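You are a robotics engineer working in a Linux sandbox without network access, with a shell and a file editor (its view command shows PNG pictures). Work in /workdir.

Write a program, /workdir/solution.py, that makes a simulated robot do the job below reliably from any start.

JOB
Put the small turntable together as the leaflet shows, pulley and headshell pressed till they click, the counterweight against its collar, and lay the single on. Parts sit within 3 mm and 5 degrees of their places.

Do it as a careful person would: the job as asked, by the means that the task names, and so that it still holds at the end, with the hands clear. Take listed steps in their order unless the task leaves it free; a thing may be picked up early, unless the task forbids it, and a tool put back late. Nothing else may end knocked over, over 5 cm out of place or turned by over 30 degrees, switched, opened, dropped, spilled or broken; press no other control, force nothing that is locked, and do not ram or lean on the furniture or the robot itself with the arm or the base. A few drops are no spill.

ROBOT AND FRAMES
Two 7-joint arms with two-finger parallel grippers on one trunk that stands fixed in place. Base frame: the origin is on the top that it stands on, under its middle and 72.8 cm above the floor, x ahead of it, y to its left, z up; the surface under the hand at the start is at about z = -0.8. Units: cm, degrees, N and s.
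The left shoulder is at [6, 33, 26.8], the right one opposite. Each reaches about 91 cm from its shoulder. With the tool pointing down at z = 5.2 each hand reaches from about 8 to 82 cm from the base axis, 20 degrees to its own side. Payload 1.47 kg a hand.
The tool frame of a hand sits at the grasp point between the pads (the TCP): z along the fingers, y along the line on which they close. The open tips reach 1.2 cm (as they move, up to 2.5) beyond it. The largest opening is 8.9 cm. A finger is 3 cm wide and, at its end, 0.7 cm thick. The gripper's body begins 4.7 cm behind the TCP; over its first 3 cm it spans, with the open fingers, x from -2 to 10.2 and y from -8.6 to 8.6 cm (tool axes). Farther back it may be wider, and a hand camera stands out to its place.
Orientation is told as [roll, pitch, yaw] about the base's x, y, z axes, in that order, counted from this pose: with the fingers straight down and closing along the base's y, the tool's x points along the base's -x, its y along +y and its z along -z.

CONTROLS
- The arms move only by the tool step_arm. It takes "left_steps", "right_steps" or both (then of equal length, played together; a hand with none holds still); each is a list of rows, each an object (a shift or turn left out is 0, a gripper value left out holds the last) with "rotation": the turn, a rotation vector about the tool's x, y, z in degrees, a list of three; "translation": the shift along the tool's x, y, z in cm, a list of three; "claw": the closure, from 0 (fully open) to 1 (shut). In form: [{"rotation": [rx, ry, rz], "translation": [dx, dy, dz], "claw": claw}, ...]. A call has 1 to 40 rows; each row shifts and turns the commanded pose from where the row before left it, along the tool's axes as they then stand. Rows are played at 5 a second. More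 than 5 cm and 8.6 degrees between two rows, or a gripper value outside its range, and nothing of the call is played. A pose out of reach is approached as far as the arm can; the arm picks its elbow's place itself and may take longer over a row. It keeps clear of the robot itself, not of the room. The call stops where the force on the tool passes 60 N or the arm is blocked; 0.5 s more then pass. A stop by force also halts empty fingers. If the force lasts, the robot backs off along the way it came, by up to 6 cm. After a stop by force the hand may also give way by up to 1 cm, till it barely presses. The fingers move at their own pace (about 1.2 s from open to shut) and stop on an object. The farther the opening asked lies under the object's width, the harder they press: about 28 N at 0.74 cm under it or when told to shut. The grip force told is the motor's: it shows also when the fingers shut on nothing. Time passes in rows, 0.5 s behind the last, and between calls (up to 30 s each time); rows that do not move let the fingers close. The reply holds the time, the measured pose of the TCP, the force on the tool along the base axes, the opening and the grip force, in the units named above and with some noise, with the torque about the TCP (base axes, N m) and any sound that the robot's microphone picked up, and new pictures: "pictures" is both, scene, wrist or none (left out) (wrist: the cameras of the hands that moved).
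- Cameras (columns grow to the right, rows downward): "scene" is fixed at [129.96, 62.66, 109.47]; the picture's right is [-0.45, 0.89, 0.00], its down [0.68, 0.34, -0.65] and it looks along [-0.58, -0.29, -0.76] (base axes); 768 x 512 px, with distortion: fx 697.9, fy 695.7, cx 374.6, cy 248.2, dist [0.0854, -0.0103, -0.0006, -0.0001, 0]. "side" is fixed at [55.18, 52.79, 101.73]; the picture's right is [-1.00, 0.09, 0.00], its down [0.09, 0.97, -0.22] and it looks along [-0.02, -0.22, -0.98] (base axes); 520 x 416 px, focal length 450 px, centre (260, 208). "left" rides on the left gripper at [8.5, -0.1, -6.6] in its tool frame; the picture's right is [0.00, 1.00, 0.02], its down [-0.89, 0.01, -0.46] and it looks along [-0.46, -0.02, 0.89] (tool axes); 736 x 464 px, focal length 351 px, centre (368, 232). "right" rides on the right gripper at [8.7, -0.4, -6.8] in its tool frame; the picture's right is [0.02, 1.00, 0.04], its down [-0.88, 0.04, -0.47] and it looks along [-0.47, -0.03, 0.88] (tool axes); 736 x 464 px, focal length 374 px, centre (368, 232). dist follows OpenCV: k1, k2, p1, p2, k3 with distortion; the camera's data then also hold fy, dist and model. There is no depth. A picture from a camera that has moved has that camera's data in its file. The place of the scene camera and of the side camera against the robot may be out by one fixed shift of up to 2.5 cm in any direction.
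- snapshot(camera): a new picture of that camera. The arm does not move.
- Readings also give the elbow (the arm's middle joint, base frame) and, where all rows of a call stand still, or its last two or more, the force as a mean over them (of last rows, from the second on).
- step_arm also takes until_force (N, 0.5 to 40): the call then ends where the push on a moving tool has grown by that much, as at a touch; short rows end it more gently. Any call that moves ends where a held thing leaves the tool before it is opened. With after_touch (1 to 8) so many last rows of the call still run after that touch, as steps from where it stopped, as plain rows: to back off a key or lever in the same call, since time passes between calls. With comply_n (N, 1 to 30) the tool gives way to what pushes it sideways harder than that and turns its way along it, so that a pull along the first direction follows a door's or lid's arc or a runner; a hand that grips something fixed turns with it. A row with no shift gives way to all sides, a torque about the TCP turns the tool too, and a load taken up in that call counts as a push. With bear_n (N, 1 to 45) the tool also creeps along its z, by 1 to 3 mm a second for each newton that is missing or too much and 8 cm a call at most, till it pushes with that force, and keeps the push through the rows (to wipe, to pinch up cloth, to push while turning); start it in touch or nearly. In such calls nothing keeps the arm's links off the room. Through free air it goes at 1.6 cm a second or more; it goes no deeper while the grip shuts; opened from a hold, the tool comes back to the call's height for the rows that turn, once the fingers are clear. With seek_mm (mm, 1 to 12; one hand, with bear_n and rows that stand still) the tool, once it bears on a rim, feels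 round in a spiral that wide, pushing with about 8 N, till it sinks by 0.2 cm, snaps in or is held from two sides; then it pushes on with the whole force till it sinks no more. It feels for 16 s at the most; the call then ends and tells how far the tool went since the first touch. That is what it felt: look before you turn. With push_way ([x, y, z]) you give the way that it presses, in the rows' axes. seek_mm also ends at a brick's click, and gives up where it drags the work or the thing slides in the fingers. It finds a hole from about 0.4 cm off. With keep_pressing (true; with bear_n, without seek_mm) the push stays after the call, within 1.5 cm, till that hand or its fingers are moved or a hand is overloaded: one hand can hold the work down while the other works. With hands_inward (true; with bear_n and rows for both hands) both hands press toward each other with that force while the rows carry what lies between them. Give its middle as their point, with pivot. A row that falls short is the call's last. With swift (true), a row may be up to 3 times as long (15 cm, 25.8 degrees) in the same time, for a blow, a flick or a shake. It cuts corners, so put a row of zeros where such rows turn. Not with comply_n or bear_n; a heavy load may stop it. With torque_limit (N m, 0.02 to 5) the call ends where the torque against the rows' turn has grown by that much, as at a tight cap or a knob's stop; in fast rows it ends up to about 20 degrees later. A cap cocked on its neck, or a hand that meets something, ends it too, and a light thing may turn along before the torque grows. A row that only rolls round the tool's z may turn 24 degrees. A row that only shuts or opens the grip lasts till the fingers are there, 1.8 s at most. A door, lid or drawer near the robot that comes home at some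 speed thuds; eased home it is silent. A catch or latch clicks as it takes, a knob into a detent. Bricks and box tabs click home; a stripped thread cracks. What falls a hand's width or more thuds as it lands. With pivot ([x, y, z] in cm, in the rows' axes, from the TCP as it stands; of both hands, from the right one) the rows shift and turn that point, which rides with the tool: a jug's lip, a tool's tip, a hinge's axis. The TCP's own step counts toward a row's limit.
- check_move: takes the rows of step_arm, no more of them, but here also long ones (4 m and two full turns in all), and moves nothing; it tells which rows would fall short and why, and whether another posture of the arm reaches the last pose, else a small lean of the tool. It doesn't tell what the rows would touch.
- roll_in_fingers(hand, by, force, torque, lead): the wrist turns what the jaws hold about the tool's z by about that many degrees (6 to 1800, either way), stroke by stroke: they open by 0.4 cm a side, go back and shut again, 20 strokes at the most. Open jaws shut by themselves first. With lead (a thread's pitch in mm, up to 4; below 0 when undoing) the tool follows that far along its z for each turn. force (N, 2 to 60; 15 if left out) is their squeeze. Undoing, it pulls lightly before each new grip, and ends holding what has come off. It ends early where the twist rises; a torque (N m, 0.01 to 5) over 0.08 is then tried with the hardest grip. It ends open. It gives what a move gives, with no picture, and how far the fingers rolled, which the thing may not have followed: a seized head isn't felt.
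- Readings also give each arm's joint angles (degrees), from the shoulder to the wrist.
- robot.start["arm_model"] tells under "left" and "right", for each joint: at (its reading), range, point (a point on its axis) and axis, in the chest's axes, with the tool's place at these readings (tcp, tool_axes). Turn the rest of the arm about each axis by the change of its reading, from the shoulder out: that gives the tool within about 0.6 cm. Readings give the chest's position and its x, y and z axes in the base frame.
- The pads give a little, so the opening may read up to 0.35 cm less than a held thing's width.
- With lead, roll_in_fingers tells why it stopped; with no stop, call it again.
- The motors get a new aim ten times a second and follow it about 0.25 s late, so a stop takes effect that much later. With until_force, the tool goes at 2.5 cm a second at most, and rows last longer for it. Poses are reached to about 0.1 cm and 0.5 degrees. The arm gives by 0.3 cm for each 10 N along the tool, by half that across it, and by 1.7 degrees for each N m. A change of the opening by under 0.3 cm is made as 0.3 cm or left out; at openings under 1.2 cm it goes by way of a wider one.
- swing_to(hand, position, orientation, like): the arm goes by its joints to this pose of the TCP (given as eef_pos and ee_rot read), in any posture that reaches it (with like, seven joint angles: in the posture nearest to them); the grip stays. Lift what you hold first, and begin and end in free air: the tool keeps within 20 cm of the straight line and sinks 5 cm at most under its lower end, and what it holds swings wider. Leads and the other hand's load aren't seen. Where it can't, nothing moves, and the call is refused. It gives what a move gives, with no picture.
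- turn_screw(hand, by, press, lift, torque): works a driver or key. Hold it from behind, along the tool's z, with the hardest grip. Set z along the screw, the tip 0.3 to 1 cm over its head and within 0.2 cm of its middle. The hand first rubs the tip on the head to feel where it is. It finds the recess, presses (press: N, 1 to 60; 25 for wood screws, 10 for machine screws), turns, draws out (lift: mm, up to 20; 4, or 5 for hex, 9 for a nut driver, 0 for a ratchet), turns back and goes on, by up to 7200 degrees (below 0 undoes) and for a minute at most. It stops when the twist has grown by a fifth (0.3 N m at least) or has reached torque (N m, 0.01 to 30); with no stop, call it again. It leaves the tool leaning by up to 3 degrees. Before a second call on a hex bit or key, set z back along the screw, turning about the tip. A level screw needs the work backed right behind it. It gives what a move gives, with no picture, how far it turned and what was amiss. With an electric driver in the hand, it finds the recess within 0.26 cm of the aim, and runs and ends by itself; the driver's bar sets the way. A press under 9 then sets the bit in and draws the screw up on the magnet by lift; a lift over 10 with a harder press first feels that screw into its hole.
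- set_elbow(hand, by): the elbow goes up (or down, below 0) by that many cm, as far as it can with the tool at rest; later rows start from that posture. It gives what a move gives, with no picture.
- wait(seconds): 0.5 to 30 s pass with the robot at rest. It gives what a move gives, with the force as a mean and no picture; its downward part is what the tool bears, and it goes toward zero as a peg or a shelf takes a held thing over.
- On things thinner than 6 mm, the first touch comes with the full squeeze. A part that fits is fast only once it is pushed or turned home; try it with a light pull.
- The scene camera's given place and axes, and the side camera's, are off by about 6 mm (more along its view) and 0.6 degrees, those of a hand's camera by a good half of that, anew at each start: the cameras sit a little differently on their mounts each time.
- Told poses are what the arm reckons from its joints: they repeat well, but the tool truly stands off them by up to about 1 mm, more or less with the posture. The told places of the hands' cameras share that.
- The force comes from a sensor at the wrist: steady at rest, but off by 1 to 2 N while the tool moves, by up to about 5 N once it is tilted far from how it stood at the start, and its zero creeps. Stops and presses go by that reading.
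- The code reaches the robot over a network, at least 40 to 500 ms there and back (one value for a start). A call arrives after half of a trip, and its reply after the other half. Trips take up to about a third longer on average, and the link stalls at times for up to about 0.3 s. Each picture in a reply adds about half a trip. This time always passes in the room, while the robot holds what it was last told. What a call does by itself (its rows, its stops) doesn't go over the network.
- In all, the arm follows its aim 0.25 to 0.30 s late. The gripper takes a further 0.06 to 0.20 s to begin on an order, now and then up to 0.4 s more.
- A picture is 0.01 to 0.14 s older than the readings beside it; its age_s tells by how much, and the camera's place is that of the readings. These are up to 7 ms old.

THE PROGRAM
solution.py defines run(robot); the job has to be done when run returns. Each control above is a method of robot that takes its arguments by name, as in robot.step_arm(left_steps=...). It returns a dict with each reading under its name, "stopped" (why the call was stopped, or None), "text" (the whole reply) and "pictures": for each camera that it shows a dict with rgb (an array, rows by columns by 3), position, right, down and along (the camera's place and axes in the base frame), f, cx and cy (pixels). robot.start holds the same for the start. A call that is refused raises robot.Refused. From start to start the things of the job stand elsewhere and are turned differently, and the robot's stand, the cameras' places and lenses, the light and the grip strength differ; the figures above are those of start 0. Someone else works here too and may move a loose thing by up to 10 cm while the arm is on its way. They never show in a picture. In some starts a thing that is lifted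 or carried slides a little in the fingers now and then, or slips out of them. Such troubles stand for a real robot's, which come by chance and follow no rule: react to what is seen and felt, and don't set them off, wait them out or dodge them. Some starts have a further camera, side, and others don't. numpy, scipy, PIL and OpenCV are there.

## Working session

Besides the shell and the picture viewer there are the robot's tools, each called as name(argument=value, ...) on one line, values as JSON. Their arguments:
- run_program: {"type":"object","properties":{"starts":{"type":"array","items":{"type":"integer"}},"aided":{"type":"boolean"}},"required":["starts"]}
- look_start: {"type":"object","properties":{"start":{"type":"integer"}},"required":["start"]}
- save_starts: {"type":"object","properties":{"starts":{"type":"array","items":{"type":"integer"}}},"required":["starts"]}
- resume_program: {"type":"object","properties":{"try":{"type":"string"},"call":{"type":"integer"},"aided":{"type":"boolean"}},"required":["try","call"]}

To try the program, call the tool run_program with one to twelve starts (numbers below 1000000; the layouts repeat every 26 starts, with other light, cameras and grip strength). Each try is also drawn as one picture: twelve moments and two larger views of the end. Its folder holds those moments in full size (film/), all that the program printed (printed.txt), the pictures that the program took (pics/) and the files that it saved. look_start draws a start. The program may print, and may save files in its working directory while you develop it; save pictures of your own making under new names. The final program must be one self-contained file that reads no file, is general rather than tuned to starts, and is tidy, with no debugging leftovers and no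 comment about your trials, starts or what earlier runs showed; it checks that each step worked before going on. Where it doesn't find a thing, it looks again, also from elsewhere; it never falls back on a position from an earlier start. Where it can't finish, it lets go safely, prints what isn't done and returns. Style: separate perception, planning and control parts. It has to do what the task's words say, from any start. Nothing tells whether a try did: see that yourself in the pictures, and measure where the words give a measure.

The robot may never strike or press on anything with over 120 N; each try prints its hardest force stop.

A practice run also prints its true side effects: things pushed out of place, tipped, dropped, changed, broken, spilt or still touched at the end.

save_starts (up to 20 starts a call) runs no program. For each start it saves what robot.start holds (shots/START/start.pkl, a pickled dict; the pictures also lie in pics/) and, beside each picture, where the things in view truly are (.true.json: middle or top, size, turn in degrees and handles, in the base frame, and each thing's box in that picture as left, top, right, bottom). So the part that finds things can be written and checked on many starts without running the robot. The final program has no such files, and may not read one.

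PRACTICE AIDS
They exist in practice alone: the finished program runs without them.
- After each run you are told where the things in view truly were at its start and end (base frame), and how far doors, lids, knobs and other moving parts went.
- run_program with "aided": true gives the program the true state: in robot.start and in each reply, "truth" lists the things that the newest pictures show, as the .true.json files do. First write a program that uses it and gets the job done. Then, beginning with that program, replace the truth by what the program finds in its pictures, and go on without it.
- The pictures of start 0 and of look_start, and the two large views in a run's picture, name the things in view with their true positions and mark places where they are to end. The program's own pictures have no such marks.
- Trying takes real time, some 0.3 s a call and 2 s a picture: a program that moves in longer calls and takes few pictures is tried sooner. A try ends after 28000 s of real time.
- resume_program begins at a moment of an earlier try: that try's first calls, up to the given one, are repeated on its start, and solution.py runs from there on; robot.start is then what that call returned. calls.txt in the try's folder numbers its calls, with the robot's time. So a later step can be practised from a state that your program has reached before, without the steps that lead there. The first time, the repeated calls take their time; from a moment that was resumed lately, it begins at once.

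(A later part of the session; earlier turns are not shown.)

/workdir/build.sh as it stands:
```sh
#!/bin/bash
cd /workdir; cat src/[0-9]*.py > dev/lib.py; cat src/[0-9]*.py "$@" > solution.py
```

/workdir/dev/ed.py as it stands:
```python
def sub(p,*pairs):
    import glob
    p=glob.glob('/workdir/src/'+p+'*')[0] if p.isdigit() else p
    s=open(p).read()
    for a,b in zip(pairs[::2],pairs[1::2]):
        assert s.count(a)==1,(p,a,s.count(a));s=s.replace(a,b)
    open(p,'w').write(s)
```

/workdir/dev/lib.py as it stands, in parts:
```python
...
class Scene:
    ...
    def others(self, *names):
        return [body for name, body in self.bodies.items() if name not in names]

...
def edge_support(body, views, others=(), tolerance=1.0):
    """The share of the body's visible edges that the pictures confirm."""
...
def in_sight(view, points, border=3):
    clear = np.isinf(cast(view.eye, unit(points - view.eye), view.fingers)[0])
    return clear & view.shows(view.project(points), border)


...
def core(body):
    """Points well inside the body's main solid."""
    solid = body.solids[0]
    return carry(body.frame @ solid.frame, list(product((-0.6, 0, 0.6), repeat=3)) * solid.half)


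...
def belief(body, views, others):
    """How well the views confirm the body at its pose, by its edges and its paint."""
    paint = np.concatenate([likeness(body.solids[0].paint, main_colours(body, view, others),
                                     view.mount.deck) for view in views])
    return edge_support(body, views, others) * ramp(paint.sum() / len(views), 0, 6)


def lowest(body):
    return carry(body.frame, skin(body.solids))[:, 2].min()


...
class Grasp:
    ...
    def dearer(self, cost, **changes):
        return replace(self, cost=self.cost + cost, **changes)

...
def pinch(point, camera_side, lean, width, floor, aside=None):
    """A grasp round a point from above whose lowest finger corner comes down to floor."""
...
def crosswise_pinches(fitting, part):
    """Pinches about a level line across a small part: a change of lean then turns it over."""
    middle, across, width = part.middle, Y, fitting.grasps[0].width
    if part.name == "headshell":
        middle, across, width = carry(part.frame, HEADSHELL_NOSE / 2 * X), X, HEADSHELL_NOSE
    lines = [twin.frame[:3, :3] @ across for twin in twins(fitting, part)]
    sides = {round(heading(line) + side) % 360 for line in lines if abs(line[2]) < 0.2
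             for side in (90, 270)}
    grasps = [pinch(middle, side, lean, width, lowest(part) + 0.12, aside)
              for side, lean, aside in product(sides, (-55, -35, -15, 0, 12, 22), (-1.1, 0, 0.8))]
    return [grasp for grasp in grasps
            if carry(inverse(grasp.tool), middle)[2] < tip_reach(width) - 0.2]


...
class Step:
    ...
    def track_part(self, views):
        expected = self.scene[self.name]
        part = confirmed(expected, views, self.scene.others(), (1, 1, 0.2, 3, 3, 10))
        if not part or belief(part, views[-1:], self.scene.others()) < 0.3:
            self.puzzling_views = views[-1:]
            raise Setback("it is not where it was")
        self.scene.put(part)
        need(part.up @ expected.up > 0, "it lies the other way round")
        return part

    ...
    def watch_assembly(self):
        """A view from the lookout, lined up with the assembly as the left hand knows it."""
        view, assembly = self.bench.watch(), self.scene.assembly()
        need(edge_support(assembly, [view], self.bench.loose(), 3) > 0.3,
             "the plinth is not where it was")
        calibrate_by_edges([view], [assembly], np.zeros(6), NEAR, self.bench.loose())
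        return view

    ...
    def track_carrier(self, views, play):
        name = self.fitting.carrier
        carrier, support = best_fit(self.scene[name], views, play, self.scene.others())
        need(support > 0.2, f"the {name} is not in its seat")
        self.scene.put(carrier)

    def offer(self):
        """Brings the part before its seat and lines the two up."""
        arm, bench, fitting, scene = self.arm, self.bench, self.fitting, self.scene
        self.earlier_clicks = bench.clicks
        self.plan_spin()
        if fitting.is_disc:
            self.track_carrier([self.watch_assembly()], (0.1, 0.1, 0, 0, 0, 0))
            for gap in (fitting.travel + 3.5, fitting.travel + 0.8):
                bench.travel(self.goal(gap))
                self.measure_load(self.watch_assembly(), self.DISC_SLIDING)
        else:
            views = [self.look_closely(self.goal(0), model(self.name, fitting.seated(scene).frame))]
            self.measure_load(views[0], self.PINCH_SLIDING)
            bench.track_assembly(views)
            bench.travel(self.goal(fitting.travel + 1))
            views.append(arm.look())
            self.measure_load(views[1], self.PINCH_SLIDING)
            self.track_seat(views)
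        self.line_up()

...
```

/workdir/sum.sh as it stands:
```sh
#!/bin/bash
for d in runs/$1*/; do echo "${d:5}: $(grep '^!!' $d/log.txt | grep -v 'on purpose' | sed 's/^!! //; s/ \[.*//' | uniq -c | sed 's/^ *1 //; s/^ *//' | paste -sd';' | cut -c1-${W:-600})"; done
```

```bash
cd /workdir && cat > /tmp/e.py <<'EOF'
exec(open('dev/ed.py').read())
sub('80', "if not part or belief(part, views[-1:], self.scene.others()) < 0.3:",
    "if not part or edge_support(part, views[-1:], self.scene.others()) < 0.3:",
    """            self.track_carrier([self.watch_assembly()], (0.1, 0.1, 0, 0, 0, 0))
""", """            view = self.watch_assembly()
            if in_sight(view, core(scene[fitting.carrier])).all():
                self.track_carrier([view], (0.1, 0.1, 0, 0, 0, 0))
""")
sub('47', "grasps = [pinch(middle, side, lean, width, lowest(part) + 0.12, aside)\n",
    "grasps = [pinch(middle, side, lean, width, lowest(part) + 0.12, aside).dearer(abs(aside))\n")
EOF
python3 /tmp/e.py && ./build.sh dev/dbg.py dev/hook.py && python3 -c "import solution" && cat dev/hook.py dev/dbg.py && df -h /workdir | tail -1 && du -sh runs
```

```text
# ---- dev hooks: log what the program decides
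import traceback,resource
SPY=None;STATES=[]
def centre_of(b):
    c={'hub':1.1*Z,'tone arm':(4,0,1.5),'headshell':(2.1,.7,-.17),'plinth':4.9*Z}.get(b.name)
    return b.middle if c is None else carry(b.frame,c)
def vs(b):
    t=[v for k,v in SPY.truth.items() if NAMES.get(k)==b.name]
    s='%s %s tilt %.1f yaw %.1f'%(b.name,centre_of(b),angle_between(b.up,Z),heading(b.frame[:3,0]))
    return s+(' ERR %s (tilt %s yaw %s)'%(centre_of(b)-t[0]['centre'],t[0].get('tilt'),t[0].get('yaw')) if t else '')
def hook(owner,name,after=None,before=None):
    f=globals()[name] if owner is None else getattr(owner,name)
    def g(*a,**k):
        if before: log(before(*a,**k))
        t=time.time();r=f(*a,**k)
        if after: log(name+':',after(r,*a,**k),'(%.0fs)'%(time.time()-t) if time.time()-t>3 and owner is None else '')
        return r
    if owner is None: globals()[name]=g
    else: setattr(owner,name,g)
def keep(s,tag):
    STATES.append((SPY.n,tag,s.name,[(b.name,b.frame) for b in s.scene.others()],list(s.scene.assembled),s.arm.held and (s.arm.held.name,s.arm.held.frame),s.arm.aim,s.arm.tool,s.arm.mount.correction,s.arm.mount.deck,s.bench.lookout.mount.correction,s.bench.lookout.tool))
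    return '-- %s %s @%d'%(tag,s.name,SPY.n)
hook(Step,'attempt',before=lambda s,n:'==== '+keep(s,'attempt %d'%n)+' rss %d'%(resource.getrusage(0).ru_maxrss/1024))
for m in ('take','turn_over','offer','push_home','let_go','put_back','press_on'): hook(Step,m,before=lambda s,*a,m=m:keep(s,m))
hook(Step,'track_part',lambda r,*a:vs(r))
hook(Step,'measure_load',lambda r,s,*a:'%s | held %s %s'%(vs(s.arm.load()),s.arm.held.middle,s.arm.held.up),lambda s,*a:keep(s,'measure')+' held %s'%s.arm.held.middle)
hook(Step,'reckoned_rise',lambda r,*a:'%.2f'%r)
hook(Step,'to_go',lambda r,*a:'%.2f'%r)
hook(Step,'sits',lambda r,s:'%s %s'%(r,np.round(s.fitting.shortfall(s.scene,s.scene[s.name]),2) if s.name in s.scene else ''))
_bf,_wf=best_fit,wide_fit
hook(None,'best_fit',lambda r,*a:'%.2f %s'%(r[1],vs(r[0])))
def wide_fit(*a):
    global best_fit
    h,best_fit=best_fit,_bf
    try: return _wf(*a)
    finally: best_fit=h
hook(None,'wide_fit',lambda r,*a:'%.2f %s'%(r[1],vs(r[0])))
hook(Job,'inspect',before=lambda j,v:'==== '+keep(j.steps[-1],'inspect'))
import builtins
def print(*a,**k):
    builtins.print(*a,**k)
    if not k: log('!!',*a)
hook(None,'find_plinth',lambda r,*a:r and vs(r))
hook(None,'find_small_part',lambda r,n,*a:n+' '+str(r and vs(r)))
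hook(None,'find_disc',lambda r,n,*a:n+' '+str(r and vs(r)))
hook(None,'plan_picking',lambda r,c,o,s,f:r and 'grasp %d side %.0f cost %.1f'%(f.grasps.index(r[1]) if r[1] in f.grasps else -1,heading((r[0].frame@r[1].tool)[:3,0]),grasp_cost(c,o,*r)))
_run=run
def run(robot):
    global SPY
    SPY=Spy(robot)
    try: _run(SPY)
    except Exception: log(traceback.format_exc());print(traceback.format_exc()[-500:])
    finally: dump_views(STATES)
def print(*a,**k):
    if k or str(a[0]).startswith(('The turn','Not fitted','Trace')) or 'Error' in str(a[0]): builtins.print(*a,**k)
    if not k: log('!!',*a)
# ---- dev helpers
import pickle, time
np.set_printoptions(precision=2,suppress=True,linewidth=200)
NAMES={'turntable plinth':'plinth','idler wheel':'idler','platter hub':'hub','teal platter':'platter','tone arm':'tone arm','counterweight':'counterweight','centre adaptor':'adaptor','vinyl single':'single','motor pulley':'pulley','headshell':'headshell','red work board':'board'}
def from_truth(things):
    B={}
    for t in things:
        n=NAMES.get(t['name'])
        if not n: continue
        c=np.array(t['centre']);y=t['yaw']
        B[n]=model(n,shift(c)@{'plinth':turn(Z,y)@shift(-4.9*Z),'idler':shift(-.5*Z),'hub':shift(-1.1*Z),'platter':shift(-.5*Z),'tone arm':turn(Z,y-90)@shift((-4,0,-1.5)),'counterweight':turn(Z,y)@turn(X,90),
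          'adaptor':shift(-.7*Z),'single':shift(-.09*Z),'pulley':shift(-.7*Z),'headshell':turn(Z,y-90)@shift((-2.1,-.7,.17)),'board':turn(Z,y+180)@shift(-2.37*Z)}[n])
    return B
LOGF=None
def log(*a):
    global LOGF
    if LOGF is None: LOGF=open('log.txt','w')
    print(*a,file=LOGF,flush=True)
class Spy:
    def __init__(s,r): s._r=r;s.start=r.start;s.Refused=r.Refused;s.n=0;s.truth={t['name']:t for t in r.start.get('truth') or []};s.last=None
    def __getattr__(s,k):
        f=getattr(s._r,k)
        def g(**kw):
            s.n+=1;o=f(**kw);s.last=o
            for t in o.get('truth') or []:
                p=s.truth.get(t['name']);s.truth[t['name']]=t
                if p and 'centre' in t and (np.linalg.norm(np.subtract(p['centre'],t['centre']))>.25): log('  ~',NAMES.get(t['name'],t['name']),p['centre'],'->',t['centre'],t.get('yaw'),t.get('tilt'))
            if 'left_eef_pos' in o:
                h='right' if 'right_steps' in kw or kw.get('hand')=='right' else 'left'
                ex=[l for l in o['text'].split('\n') if not l.startswith(('left_','right_','chest','clock','right joints allow','left joints allow','truth'))]
                opts={a:b for a,b in kw.items() if a not in('left_steps','right_steps','hand','position','orientation','like','push_way')}
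                log(f"  #{s.n} {o['clock']} {h[0]} {k[:5]} {len(kw.get(h+'_steps',[]))} {opts or ''} p{o[h+'_eef_pos']} r{o[h+'_ee_rot']} F{o[h+'_contact_force']} w{o[h+'_width']} q{[round(x) for x in o[h+'_joint angles']]}".replace(', ',','),' | '.join(ex))
            else: log(f"  #{s.n} snap {kw.get('camera')} v{len(VIEWLOG)}")
            return o
        return g
VIEWLOG=[]
_vi=View.__init__
def _vinit(s,picture,mount,fingers=()):
    _vi(s,picture,mount,fingers);s.index=len(VIEWLOG);VIEWLOG.append(({**picture,'rgb':cv2.imencode('.png',np.ascontiguousarray(picture['rgb']))[1]},mount,list(fingers)))
View.__init__=_vinit
def dump_views(extra=None):
    pickle.dump(([(p,m.correction,[(f.name,f.frame,round(2*abs(f.solids[0].frame[1,3])-.65,1),len(f.solids)) for f in fs]) for p,m,fs in VIEWLOG],extra),open('log.pkl','wb'))
/dev/vda        252G  6.8G   75G   9% /
5.2G	runs
```

run_program(starts=[105,130,131,132,133,134,135,136,137,138,139,140], aided=true)

```text
start 105: the program ran to its end; ended at 695 s after 388 calls; force stops 0; side effects: none; picture: runs/042_start105/film.png
truly, at the start (base frame, cm): turntable plinth middle [54.4, 13.3, 5.2], turned -170.0 degrees; idler wheel middle [26.5, 29.2, 0.8], turned 129.0 degrees; platter hub middle [78.4, 32.4, 2.9], turned 0.0 degrees; teal platter middle [30.1, 14.4, 3.0], turned 53.0 degrees; tone arm middle [18.1, 19.2, 4.4], turned 180.0 degrees; counterweight middle [43.5, 29.3, 1.5], turned 180.0 degrees; centre adaptor middle [56.2, 29.6, 1.0], turned 62.0 degrees; vinyl single middle [80.1, 14.1, 2.9], turned 169.0 degrees; motor pulley middle [47.6, 31.4, 1.0], turned -2.0 degrees; headshell middle [33.1, 28.2, 1.4], turned 24.0 degrees; leaflet middle [50.4, -13.3, 12.7],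 turned 171.0 degrees; red work board middle [54.3, 18.0, 2.7], turned 180.0 degrees
truly, at the end (base frame, cm): turntable plinth middle [54.0, 13.8, 5.2], turned -169.0 degrees; idler wheel middle [60.4, 17.5, 6.7], turned -167.0 degrees; platter hub middle [57.5, 14.5, 7.1], turned 23.0 degrees; teal platter middle [57.5, 14.5, 8.1], turned 104.0 degrees; tone arm middle [45.1, 9.9, 8.6], turned -170.0 degrees; counterweight middle [46.3, 3.6, 9.5], turned -169.0 degrees; centre adaptor middle [57.5, 14.5, 9.3], turned 54.0 degrees; vinyl single middle [57.5, 14.6, 8.7], turned 109.0 degrees; motor pulley middle [61.9, 19.1, 6.6], turned 37.0 degrees; headshell middle [42.7, 18.9, 9.4], turned -170.0 degrees; red work board middle [54.0, 18.6, 2.7], turned -180.0 degrees; leaflet middle [50.4, -13.3, 12.7], turned 171.0 degrees
The turntable is put together.

start 130: the program ran to its end; ended at 1708 s after 866 calls; force stops 0; side effects: deck weight on the floor; deck board was pushed out of place; picture: runs/042_start130/film.png
truly, at the start (base frame, cm): turntable plinth middle [60.4, 20.5, 5.0], turned 3.0 degrees; idler wheel middle [59.6, 36.1, 0.6], turned -173.0 degrees; platter hub middle [82.8, 33.8, 2.7], turned -99.0 degrees; teal platter middle [34.2, 18.0, 2.8], turned 49.0 degrees; tone arm middle [22.1, 22.6, 4.2], turned -179.0 degrees; counterweight middle [47.2, 33.3, 1.3], turned 180.0 degrees; centre adaptor middle [68.8, 38.0, 0.5], turned 60.0 degrees; vinyl single middle [84.2, 18.9, 2.7], turned 180.0 degrees; motor pulley middle [62.5, 34.9, 0.8], turned 59.0 degrees; headshell middle [37.0, 32.6, 1.2], turned 72.0 degrees; leaflet middle [60.3, -10.4, 12.5], turned 178.0 degrees; red work board middle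 [58.3, 22.3, 2.5], turned -179.0 degrees
truly, at the end (base frame, cm): turntable plinth middle [73.5, 20.8, 5.0], turned 6.0 degrees; idler wheel middle [66.9, 17.7, 6.5], turned -148.0 degrees; platter hub middle [70.0, 20.4, 6.9], turned -50.0 degrees; teal platter middle [70.0, 20.4, 7.9], turned 36.0 degrees; tone arm middle [62.0, 25.7, 4.0], turned 95.0 degrees; counterweight middle [133.8, 83.5, -71.6], turned -18.0 degrees; centre adaptor middle [70.0, 20.5, 9.1], turned -112.0 degrees; vinyl single middle [70.0, 20.5, 8.5], turned -167.0 degrees; motor pulley middle [65.2, 16.2, 6.4], turned 106.0 degrees; headshell middle [71.1, 27.4, 5.5], turned 95.0 degrees; leaflet middle [60.3, -10.4, 12.5], turned 178.0 degrees; red work board middle [66.6, 21.0, 2.5], turned 179.0 degrees
  s = (x.conj() * x).real
solution.py:197: RuntimeWarning: overflow encountered in multiply
  square = b * b - a * (eye[:2] @ eye[:2] - self.radius ** 2)
solution.py:197: RuntimeWarning: overflow encountered in matmul
  square = b * b - a * (eye[:2] @ eye[:2] - self.radius ** 2)
solution.py:197: RuntimeWarning: invalid value encountered in subtract
  square = b * b - a * (eye[:2] @ eye[:2] - self.radius ** 2)
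Not fitted: tone arm.

start 131: the program ran to its end; ended at 583 s after 324 calls; force stops 0; side effects: none; picture: runs/042_start131/film.png
truly, at the start (base frame, cm): turntable plinth middle [54.4, 13.3, 5.2], turned -170.0 degrees; idler wheel middle [26.5, 29.2, 0.8], turned 129.0 degrees; platter hub middle [78.4, 32.3, 2.9], turned 0.0 degrees; teal platter middle [30.1, 14.4, 3.0], turned 53.0 degrees; tone arm middle [18.1, 19.2, 4.4], turned 180.0 degrees; counterweight middle [43.5, 29.3, 1.5], turned 180.0 degrees; centre adaptor middle [56.2, 29.6, 1.0], turned 62.0 degrees; vinyl single middle [80.1, 14.1, 2.9], turned 169.0 degrees; motor pulley middle [47.6, 31.4, 1.0], turned -2.0 degrees; headshell middle [33.1, 28.2, 1.4], turned 24.0 degrees; leaflet middle [50.4, -13.3, 12.7], turned 171.0 degrees; red work board middle [54.3, 18.0, 2.7], turned 180.0 degrees
truly, at the end (base frame, cm): turntable plinth middle [54.4, 13.3, 5.2], turned -170.0 degrees; idler wheel middle [60.8, 16.9, 6.7], turned -169.0 degrees; platter hub middle [57.9, 13.9, 7.1], turned 23.0 degrees; teal platter middle [57.9, 13.9, 8.1], turned 99.0 degrees; tone arm middle [45.5, 9.5, 8.6], turned -170.0 degrees; counterweight middle [46.6, 3.1, 9.5], turned -170.0 degrees; centre adaptor middle [57.9, 13.9, 9.3], turned 49.0 degrees; vinyl single middle [57.9, 14.0, 8.7], turned 115.0 degrees; motor pulley middle [62.4, 18.4, 6.6], turned 38.0 degrees; headshell middle [43.2, 18.5, 9.4], turned -170.0 degrees; red work board middle [54.4, 18.0, 2.7], turned 180.0 degrees; leaflet middle [50.4, -13.3, 12.7], turned 171.0 degrees
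The turntable is put together.

start 132: the program ran to its end; ended at 603 s after 308 calls; force stops 0; side effects: none; picture: runs/042_start132/film.png
truly, at the start (base frame, cm): turntable plinth middle [53.5, 18.2, 5.3], turned -163.0 degrees; idler wheel middle [55.8, 37.2, 0.9], turned 162.0 degrees; platter hub middle [79.5, 38.2, 3.0], turned 153.0 degrees; teal platter middle [29.2, 18.1, 3.1], turned 101.0 degrees; tone arm middle [17.0, 22.3, 4.5], turned -177.0 degrees; counterweight middle [41.7, 33.7, 1.6], turned -177.0 degrees; centre adaptor middle [71.5, 39.5, 0.8], turned 79.0 degrees; vinyl single middle [79.1, 20.5, 3.0], turned 15.0 degrees; motor pulley middle [47.7, 36.2, 1.1], turned -124.0 degrees; headshell middle [31.2, 31.7, 1.5], turned -88.0 degrees; leaflet middle [53.8, -4.3, 12.8], turned -178.0 degrees; red work board middle [53.2, 23.1, 2.8], turned -177.0 degrees
truly, at the end (base frame, cm): turntable plinth middle [53.4, 18.2, 5.3], turned -163.0 degrees; idler wheel middle [59.3, 22.5, 6.8], turned -157.0 degrees; platter hub middle [56.7, 19.2, 7.2], turned -174.0 degrees; teal platter middle [56.8, 19.2, 8.2], turned 153.0 degrees; tone arm middle [45.0, 13.3, 8.7], turned -163.0 degrees; counterweight middle [46.8, 7.2, 9.6], turned 17.0 degrees; centre adaptor middle [56.7, 19.2, 9.4], turned 34.0 degrees; vinyl single middle [56.7, 19.3, 8.8], turned -41.0 degrees; headshell middle [41.6, 22.0, 9.5], turned -163.0 degrees; red work board middle [53.2, 23.1, 2.8], turned -177.0 degrees; leaflet middle [53.8, -4.3, 12.8], turned -178.0 degrees
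The turntable is put together.

start 133: the program ran to its end; ended at 558 s after 321 calls; force stops 0; side effects: none; picture: runs/042_start133/film.png
truly, at the start (base frame, cm): turntable plinth middle [57.2, 10.0, 5.2], turned 170.0 degrees; idler wheel middle [49.7, 33.8, -0.1], turned 36.0 degrees; platter hub middle [79.2, 25.9, 2.9], turned 179.0 degrees; teal platter middle [34.3, 11.8, 3.0], turned 12.0 degrees; tone arm middle [22.4, 16.8, 4.3], turned 179.0 degrees; counterweight middle [47.8, 26.5, 1.4], turned 179.0 degrees; centre adaptor middle [69.7, 25.0, 1.0], turned -62.0 degrees; vinyl single middle [84.3, 10.8, 2.8], turned -4.0 degrees; motor pulley middle [53.3, 26.0, 1.0], turned -41.0 degrees; headshell middle [39.0, 25.3, 1.3], turned -142.0 degrees; leaflet middle [57.3, -15.3, 12.6], turned 175.0 degrees; red work board middle [58.5, 15.1, 2.6], turned 179.0 degrees
truly, at the end (base frame, cm): turntable plinth middle [57.2, 10.0, 5.2], turned 170.0 degrees; idler wheel middle [64.4, 11.1, 6.7], turned 0.0 degrees; platter hub middle [60.6, 9.4, 7.1], turned -157.0 degrees; teal platter middle [60.6, 9.3, 8.1], turned -5.0 degrees; tone arm middle [47.5, 9.5, 8.5], turned 170.0 degrees; counterweight middle [46.4, 3.2, 9.4], turned 170.0 degrees; centre adaptor middle [60.7, 9.4, 9.3], turned -83.0 degrees; vinyl single middle [60.7, 9.5, 8.6], turned -63.0 degrees; motor pulley middle [66.5, 12.1, 6.6], turned -15.0 degrees; headshell middle [48.5, 18.8, 9.3], turned 170.0 degrees; red work board middle [58.6, 15.1, 2.6], turned 179.0 degrees; leaflet middle [57.3, -15.3, 12.6], turned 175.0 degrees
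The turntable is put together.

start 134: the program ran to its end; ended at 616 s after 346 calls; force stops 0; side effects: none; picture: runs/042_start134/film.png
truly, at the start (base frame, cm): turntable plinth middle [56.7, 17.8, 5.4], turned -169.0 degrees; idler wheel middle [74.4, 38.0, 1.0], turned 31.0 degrees; platter hub middle [81.9, 37.3, 3.1], turned 143.0 degrees; teal platter middle [34.4, 15.8, 3.2], turned 117.0 degrees; tone arm middle [21.9, 19.2, 4.6], turned -173.0 degrees; counterweight middle [45.9, 32.3, 1.7], turned -173.0 degrees; centre adaptor middle [67.9, 35.2, 1.2], turned -29.0 degrees; vinyl single middle [84.1, 21.4, 3.1], turned 29.0 degrees; motor pulley middle [61.0, 37.3, 1.2], turned -143.0 degrees; headshell middle [37.5, 32.7, 1.6], turned 55.0 degrees; leaflet middle [62.3, -9.3, 12.9], turned -167.0 degrees; red work board middle [58.0, 22.4, 2.9], turned -173.0 degrees
truly, at the end (base frame, cm): turntable plinth middle [56.5, 17.8, 5.4], turned -169.0 degrees; idler wheel middle [62.9, 21.5, 6.9], turned 107.0 degrees; platter hub middle [60.0, 18.5, 7.3], turned 164.0 degrees; teal platter middle [60.0, 18.5, 8.3], turned 123.0 degrees; tone arm middle [47.7, 13.8, 8.8], turned -169.0 degrees; counterweight middle [48.9, 7.5, 9.7], turned -169.0 degrees; centre adaptor middle [60.0, 18.5, 9.5], turned -52.0 degrees; vinyl single middle [60.0, 18.5, 8.9], turned -33.0 degrees; headshell middle [45.2, 22.8, 9.6], turned -169.0 degrees; red work board middle [58.0, 22.4, 2.9], turned -173.0 degrees; leaflet middle [62.3, -9.3, 12.9], turned -167.0 degrees
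The turntable is put together.

start 135: the program ran to its end; ended at 523 s after 307 calls; force stops 0; side effects: none; picture: runs/042_start135/film.png
truly, at the start (base frame, cm): turntable plinth middle [58.5, 12.6, 5.4], turned 172.0 degrees; idler wheel middle [60.6, 29.6, 1.0], turned 97.0 degrees; platter hub middle [83.4, 32.2, 3.1], turned 179.0 degrees; teal platter middle [35.5, 12.8, 3.2], turned 128.0 degrees; tone arm middle [23.3, 17.1, 4.6], turned -178.0 degrees; counterweight middle [48.2, 28.3, 1.7], turned -178.0 degrees; centre adaptor middle [69.2, 29.0, 1.2], turned 153.0 degrees; vinyl single middle [85.5, 14.7, 3.1], turned 2.0 degrees; motor pulley middle [57.4, 28.1, 1.2], turned -134.0 degrees; headshell middle [39.1, 30.3, 1.6], turned 84.0 degrees; leaflet middle [62.4, -15.7, 12.9], turned -172.0 degrees; red work board middle [59.5, 17.5, 2.9], turned -178.0 degrees
truly, at the end (base frame, cm): turntable plinth middle [58.5, 12.6, 5.4], turned 172.0 degrees; idler wheel middle [65.7, 14.0, 6.9], turned 127.0 degrees; platter hub middle [62.0, 12.1, 7.3], turned -154.0 degrees; teal platter middle [62.0, 12.1, 8.3], turned 116.0 degrees; tone arm middle [48.8, 11.8, 8.8], turned 172.0 degrees; counterweight middle [47.9, 5.5, 9.7], turned 172.0 degrees; centre adaptor middle [62.0, 12.1, 9.5], turned 128.0 degrees; vinyl single middle [62.0, 12.2, 8.9], turned -56.0 degrees; motor pulley middle [67.7, 15.0, 6.8], turned -142.0 degrees; headshell middle [49.4, 21.2, 9.6], turned 172.0 degrees; red work board middle [59.5, 17.5, 2.9], turned -178.0 degrees; leaflet middle [62.4, -15.7, 12.9], turned -172.0 degrees
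The turntable is put together.

start 136: the program ran to its end; ended at 542 s after 304 calls; force stops 0; side effects: none; picture: runs/042_start136/film.png
truly, at the start (base frame, cm): turntable plinth middle [55.1, 10.8, 5.3], turned 174.0 degrees; idler wheel middle [57.2, 30.0, 0.9], turned -36.0 degrees; platter hub middle [77.5, 30.8, 2.1], turned 142.0 degrees; teal platter middle [32.4, 13.3, 3.1], turned 82.0 degrees; tone arm middle [20.5, 18.5, 4.5], turned 178.0 degrees; counterweight middle [46.2, 27.8, 1.6], turned 178.0 degrees; centre adaptor middle [69.6, 26.0, 1.1], turned 33.0 degrees; vinyl single middle [82.3, 11.5, 2.9], turned -168.0 degrees; motor pulley middle [48.9, 29.9, 1.1], turned 99.0 degrees; headshell middle [35.3, 28.2, 1.4], turned -20.0 degrees; leaflet middle [51.8, -16.9, 12.7], turned 179.0 degrees; red work board middle [56.7, 16.2, 2.7], turned 178.0 degrees
truly, at the end (base frame, cm): turntable plinth middle [55.1, 11.0, 5.3], turned 174.0 degrees; idler wheel middle [62.2, 12.7, 6.8], turned -12.0 degrees; platter hub middle [58.6, 10.7, 7.2], turned 73.0 degrees; teal platter middle [58.6, 10.7, 8.2], turned 112.0 degrees; tone arm middle [45.4, 9.9, 8.7], turned 174.0 degrees; counterweight middle [44.8, 3.5, 9.5], turned 174.0 degrees; centre adaptor middle [58.6, 10.7, 9.4], turned 27.0 degrees; vinyl single middle [58.6, 10.8, 8.7], turned 136.0 degrees; motor pulley middle [64.2, 13.8, 6.7], turned 85.0 degrees; headshell middle [45.6, 19.2, 9.4], turned 174.0 degrees; red work board middle [56.7, 16.4, 2.7], turned 178.0 degrees; leaflet middle [51.8, -16.9, 12.7], turned 179.0 degrees
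The turntable is put together.

start 137: the program ran to its end; ended at 559 s after 304 calls; force stops 0; side effects: none; picture: runs/042_start137/film.png
truly, at the start (base frame, cm): turntable plinth middle [56.4, 17.7, 4.9], turned 178.0 degrees; idler wheel middle [57.1, 37.2, 0.1], turned 81.0 degrees; platter hub middle [64.0, 31.5, 2.6], turned -123.0 degrees; teal platter middle [33.6, 18.0, 2.7], turned -138.0 degrees; tone arm middle [21.7, 23.0, 4.1], turned 179.0 degrees; counterweight middle [47.1, 32.8, 1.2], turned 179.0 degrees; centre adaptor middle [85.4, 37.3, 0.3], turned -103.0 degrees; vinyl single middle [83.6, 17.4, 2.6], turned 14.0 degrees; motor pulley middle [50.3, 31.9, 0.7], turned 150.0 degrees; headshell middle [38.1, 31.4, 1.1], turned 115.0 degrees; leaflet middle [44.0, -9.8, 12.4], turned -176.0 degrees; red work board middle [57.9, 21.5, 2.4], turned 179.0 degrees
truly, at the end (base frame, cm): turntable plinth middle [56.4, 17.7, 4.9], turned 178.0 degrees; idler wheel middle [63.3, 19.9, 6.4], turned 35.0 degrees; platter hub middle [59.9, 17.6, 6.8], turned -41.0 degrees; teal platter middle [59.9, 17.6, 7.8], turned -147.0 degrees; tone arm middle [46.8, 15.8, 8.3], turned 178.0 degrees; counterweight middle [46.6, 9.4, 9.2], turned 178.0 degrees; centre adaptor middle [59.9, 17.6, 9.0], turned 173.0 degrees; vinyl single middle [59.9, 17.7, 8.4], turned -41.0 degrees; motor pulley middle [65.2, 21.1, 6.3], turned -175.0 degrees; headshell middle [46.3, 25.2, 9.1], turned 178.0 degrees; red work board middle [57.9, 21.5, 2.4], turned 179.0 degrees; leaflet middle [44.0, -9.8, 12.4], turned -176.0 degrees
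truly, parts that move: white player clock key slides from 0 (shut) to 3 (open) mm: -0 at the start, -0 to -0 on the way, -0 at the end; clock reset key slides from 0 (shut) to 3 (open) mm: -0 at the start, -0 to -0 on the way, -0 at the end
The turntable is put together.

start 138: the program ran to its end; ended at 592 s after 322 calls; force stops 0; side effects: none; picture: runs/042_start138/film.png
truly, at the start (base frame, cm): turntable plinth middle [57.3, 9.9, 5.4], turned -170.0 degrees; idler wheel middle [33.1, 24.1, 1.0], turned -85.0 degrees; platter hub middle [78.0, 25.5, 3.1], turned 168.0 degrees; teal platter middle [34.2, 11.4, 3.2], turned -95.0 degrees; tone arm middle [22.7, 17.3, 4.5], turned 175.0 degrees; counterweight middle [48.0, 27.3, 1.6], turned 103.0 degrees; centre adaptor middle [55.3, 25.5, 1.2], turned -75.0 degrees; vinyl single middle [84.0, 6.7, 3.0], turned 1.0 degrees; motor pulley middle [53.5, 31.4, 0.3], turned 143.0 degrees; headshell middle [39.0, 27.1, 1.5], turned 143.0 degrees; leaflet middle [56.1, -18.8, 12.8], turned 176.0 degrees; red work board middle [58.6, 12.9, 2.8], turned 175.0 degrees
truly, at the end (base frame, cm): turntable plinth middle [57.3, 10.0, 5.4], turned -170.0 degrees; idler wheel middle [63.7, 13.5, 6.9], turned -28.0 degrees; platter hub middle [60.8, 10.5, 7.3], turned -123.0 degrees; teal platter middle [60.8, 10.5, 8.3], turned -98.0 degrees; tone arm middle [48.4, 6.2, 8.7], turned -171.0 degrees; counterweight middle [49.4, -0.1, 9.6], turned -171.0 degrees; centre adaptor middle [60.8, 10.6, 9.5], turned -82.0 degrees; vinyl single middle [60.8, 10.6, 8.8], turned -40.0 degrees; motor pulley middle [65.4, 15.1, 6.8], turned -173.0 degrees; headshell middle [46.2, 15.3, 9.5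], turned -171.0 degrees; red work board middle [58.6, 12.9, 2.8], turned 175.0 degrees; leaflet middle [56.1, -18.8, 12.8], turned 176.0 degrees
The turntable is put together.

start 139: the program ran to its end; ended at 632 s after 318 calls; force stops 0; side effects: none; picture: runs/042_start139/film.png
truly, at the start (base frame, cm): turntable plinth middle [53.8, 11.4, 5.3], turned 176.0 degrees; idler wheel middle [49.0, 33.3, 0.5], turned 0.0 degrees; platter hub middle [84.7, 25.9, 3.0], turned 90.0 degrees; teal platter middle [31.0, 15.2, 3.1], turned -76.0 degrees; tone arm middle [19.4, 20.9, 4.5], turned 176.0 degrees; counterweight middle [45.4, 29.1, 1.6], turned 176.0 degrees; centre adaptor middle [68.3, 32.1, 0.7], turned 49.0 degrees; vinyl single middle [80.9, 11.4, 3.0], turned -179.0 degrees; motor pulley middle [60.7, 33.0, 0.2], turned -160.0 degrees; headshell middle [37.5, 29.9, 1.5], turned -65.0 degrees; leaflet middle [41.6, -12.8, 12.8], turned 176.0 degrees; red work board middle [55.4, 17.2, 2.8], turned 176.0 degrees
truly, at the end (base frame, cm): turntable plinth middle [53.8, 11.4, 5.3], turned 176.0 degrees; idler wheel middle [60.8, 13.4, 6.8], turned -44.0 degrees; platter hub middle [57.3, 11.2, 7.2], turned 120.0 degrees; teal platter middle [57.3, 11.2, 8.2], turned -86.0 degrees; tone arm middle [44.2, 9.8, 8.7], turned 176.0 degrees; counterweight middle [43.8, 3.4, 9.6], turned 176.0 degrees; centre adaptor middle [57.3, 11.2, 9.4], turned 10.0 degrees; vinyl single middle [57.3, 11.3, 8.8], turned 125.0 degrees; motor pulley middle [62.8, 14.5, 6.7], turned 138.0 degrees; headshell middle [44.1, 19.1, 9.5], turned 176.0 degrees; red work board middle [55.4, 17.2, 2.8], turned 176.0 degrees; leaflet middle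 [41.6, -12.8, 12.8], turned 176.0 degrees
truly, parts that move: black player clock key slides from 0 (shut) to 3 (open) mm: -0 at the start, -0 to -0 on the way, -0 at the end; clock reset key slides from 0 (shut) to 3 (open) mm: -0 at the start, -0 to -0 on the way, -0 at the end
The turntable is put together.

start 140: the program ran to its end; ended at 575 s after 314 calls; force stops 0; side effects: none; picture: runs/042_start140/film.png
truly, at the start (base frame, cm): turntable plinth middle [55.6, 16.9, 4.9], turned -166.0 degrees; idler wheel middle [73.8, 26.5, 0.5], turned -40.0 degrees; platter hub middle [82.1, 31.3, 2.6], turned -56.0 degrees; teal platter middle [32.7, 13.3, 2.7], turned -133.0 degrees; tone arm middle [20.3, 16.9, 4.1], turned -174.0 degrees; counterweight middle [44.4, 29.5, 1.2], turned -174.0 degrees; centre adaptor middle [69.8, 32.2, 0.7], turned 167.0 degrees; vinyl single middle [82.4, 18.1, 2.6], turned -8.0 degrees; motor pulley middle [50.0, 29.1, 0.7], turned -20.0 degrees; headshell middle [36.6, 28.0, 1.1], turned -154.0 degrees; leaflet middle [50.9, -13.9, 12.4], turned 176.0 degrees; red work board middle [56.4, 19.4, 2.4], turned -174.0 degrees
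truly, at the end (base frame, cm): turntable plinth middle [55.7, 16.9, 4.9], turned -165.0 degrees; idler wheel middle [61.8, 21.0, 6.4], turned 23.0 degrees; platter hub middle [59.0, 17.8, 6.8], turned -46.0 degrees; teal platter middle [59.1, 17.8, 7.8], turned -127.0 degrees; tone arm middle [47.0, 12.4, 8.3], turned -166.0 degrees; counterweight middle [48.6, 6.2, 9.2], turned -166.0 degrees; centre adaptor middle [59.0, 17.8, 9.0], turned 150.0 degrees; vinyl single middle [59.0, 17.8, 8.4], turned -4.0 degrees; headshell middle [44.1, 21.2, 9.1], turned -166.0 degrees; leaflet middle [50.9, -13.9, 12.4], turned 176.0 degrees; red work board middle [56.4, 19.4, 2.4], turned -174.0 degrees
The turntable is put together.
```

```bash
cd /workdir && ./sum.sh 042; grep -n '~ \(plinth\|board\)\|^!!\|^====' runs/042_start130/log.txt | head -60; cat lg.sh ev.sh
```

```text
042_start105/: tone arm: it slipped out of the fingers;The turntable is put together.
042_start130/: 6 headshell: the arm fell short;tone arm: it has come out of its seat;tone arm: it does not sit;tone arm: the plinth is not where it was;tone arm: it cannot be fitted as it is held;tone arm: there is no way to grasp it;tone arm: no pose is in reach;4 tone arm: it is not to be seen;3 the last look: no pose is in reach;Not fitted: tone arm.
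042_start131/: The turntable is put together.
042_start132/: The turntable is put together.
042_start133/: The turntable is put together.
042_start134/: tone arm: it slipped out of the fingers;The turntable is put together.
042_start135/: The turntable is put together.
042_start136/: The turntable is put together.
042_start137/: The turntable is put together.
042_start138/: The turntable is put together.
042_start139/: counterweight: the fingers missed it;The turntable is put together.
042_start140/: The turntable is put together.
40:==== -- attempt 0 pulley @26 rss 236
107:==== -- attempt 0 idler @59 rss 236
166:==== -- attempt 0 hub @85 rss 236
218:==== -- attempt 0 platter @106 rss 236
278:==== -- attempt 0 tone arm @135 rss 236
346:==== -- attempt 0 counterweight @170 rss 236
412:==== -- attempt 0 headshell @201 rss 236
498:  ~ plinth [60.4, 20.4, 5.0] -> [60.4, 20.7, 5.0] 4.0 0
509:!! headshell: the arm fell short
510:==== -- attempt 1 headshell @257 rss 236
560:  ~ plinth [60.6, 21.0, 5.0] -> [60.6, 21.3, 5.0] 7.0 0
568:!! headshell: the arm fell short
569:==== -- attempt 2 headshell @301 rss 236
616:  ~ plinth [60.6, 21.3, 5.0] -> [60.6, 21.6, 5.0] 8.0 0
621:  ~ plinth [60.6, 21.6, 5.0] -> [60.6, 21.9, 5.0] 9.0 0
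630:!! headshell: the arm fell short
631:==== -- attempt 3 headshell @343 rss 236
678:  ~ plinth [60.6, 21.9, 5.0] -> [60.7, 22.2, 5.0] 10.0 0
686:!! headshell: the arm fell short
687:==== -- attempt 4 headshell @384 rss 236
737:  ~ plinth [60.7, 22.3, 5.0] -> [60.7, 22.6, 5.0] 12.0 0
746:!! headshell: the arm fell short
747:==== -- attempt 5 headshell @428 rss 236
797:  ~ plinth [60.8, 22.7, 5.0] -> [60.6, 23.1, 5.0] 13.0 0
805:!! headshell: the arm fell short
806:==== -- attempt 6 headshell @472 rss 236
865:==== -- attempt 0 adaptor @520 rss 236
922:==== -- attempt 0 single @545 rss 236
994:==== -- inspect single @577
1005:!! tone arm: it has come out of its seat
1012:==== -- attempt 0 tone arm @584 rss 236
1044:!! tone arm: it does not sit
1045:==== -- attempt 1 tone arm @603 rss 236
1144:!! tone arm: the plinth is not where it was
1145:==== -- attempt 2 tone arm @654 rss 236
1154:!! tone arm: it cannot be fitted as it is held
1155:==== -- attempt 3 tone arm @656 rss 236
1243:!! tone arm: there is no way to grasp it
1244:==== -- attempt 4 tone arm @712 rss 293
1250:!! tone arm: no pose is in reach
1251:==== -- attempt 5 tone arm @714 rss 293
1305:  ~ plinth [60.7, 23.0, 5.0] -> [73.5, 20.8, 5.0] 6.0 0
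1314:  ~ board [58.4, 22.2, 2.5] -> [66.6, 21.0, 2.5] 179.0 0
1348:!! tone arm: it is not to be seen
1349:==== -- attempt 6 tone arm @784 rss 306
1379:!! tone arm: it is not to be seen
1380:==== -- attempt 7 tone arm @810 rss 313
1412:!! tone arm: it is not to be seen
1413:==== -- attempt 8 tone arm @838 rss 319
1444:!! tone arm: it is not to be seen
1446:==== -- inspect single @866
1447:!! the last look: no pose is in reach
1448:==== -- inspect single @866
1449:!! the last look: no pose is in reach
1450:==== -- inspect single @866
1451:!! the last look: no pose is in reach
1452:!! Not fitted: tone arm.
#!/bin/bash
# lg.sh run from to : compact log excerpt
f=$(ls -d runs/$1*/ | head -1)log.txt
sed -n "/${2:-.}/,/${3:-ZZZ}/p" $f | sed -e 's/ q\[[^]]*\]//' -e 's/; the commanded pose.*//' -e 's/ (left hand): the force on the tool changed by as much as was asked/ F/' -e 's/ l step_//' -e "s/'until_force'/uf/" -e "s/hardest press of base[^|]*|//" -e "s/stops so far: [0-9]*//" | grep -v "snap left\|snap right" | cut -c1-${W:-200}
#!/bin/bash
# ev.sh run pattern before [nth]: lines before an event
W=${W:-170} ./lg.sh $1 | grep -v "^best_fit\|^wide_fit\|^-- measure\|^sits" | awk -v p="$2" -v b=$3 -v n=${4:-1} '{a[NR]=$0} $0~p{c++; if(c==n){for(i=NR-b;i<=NR;i++)print a[i]; exit}}'; echo
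```

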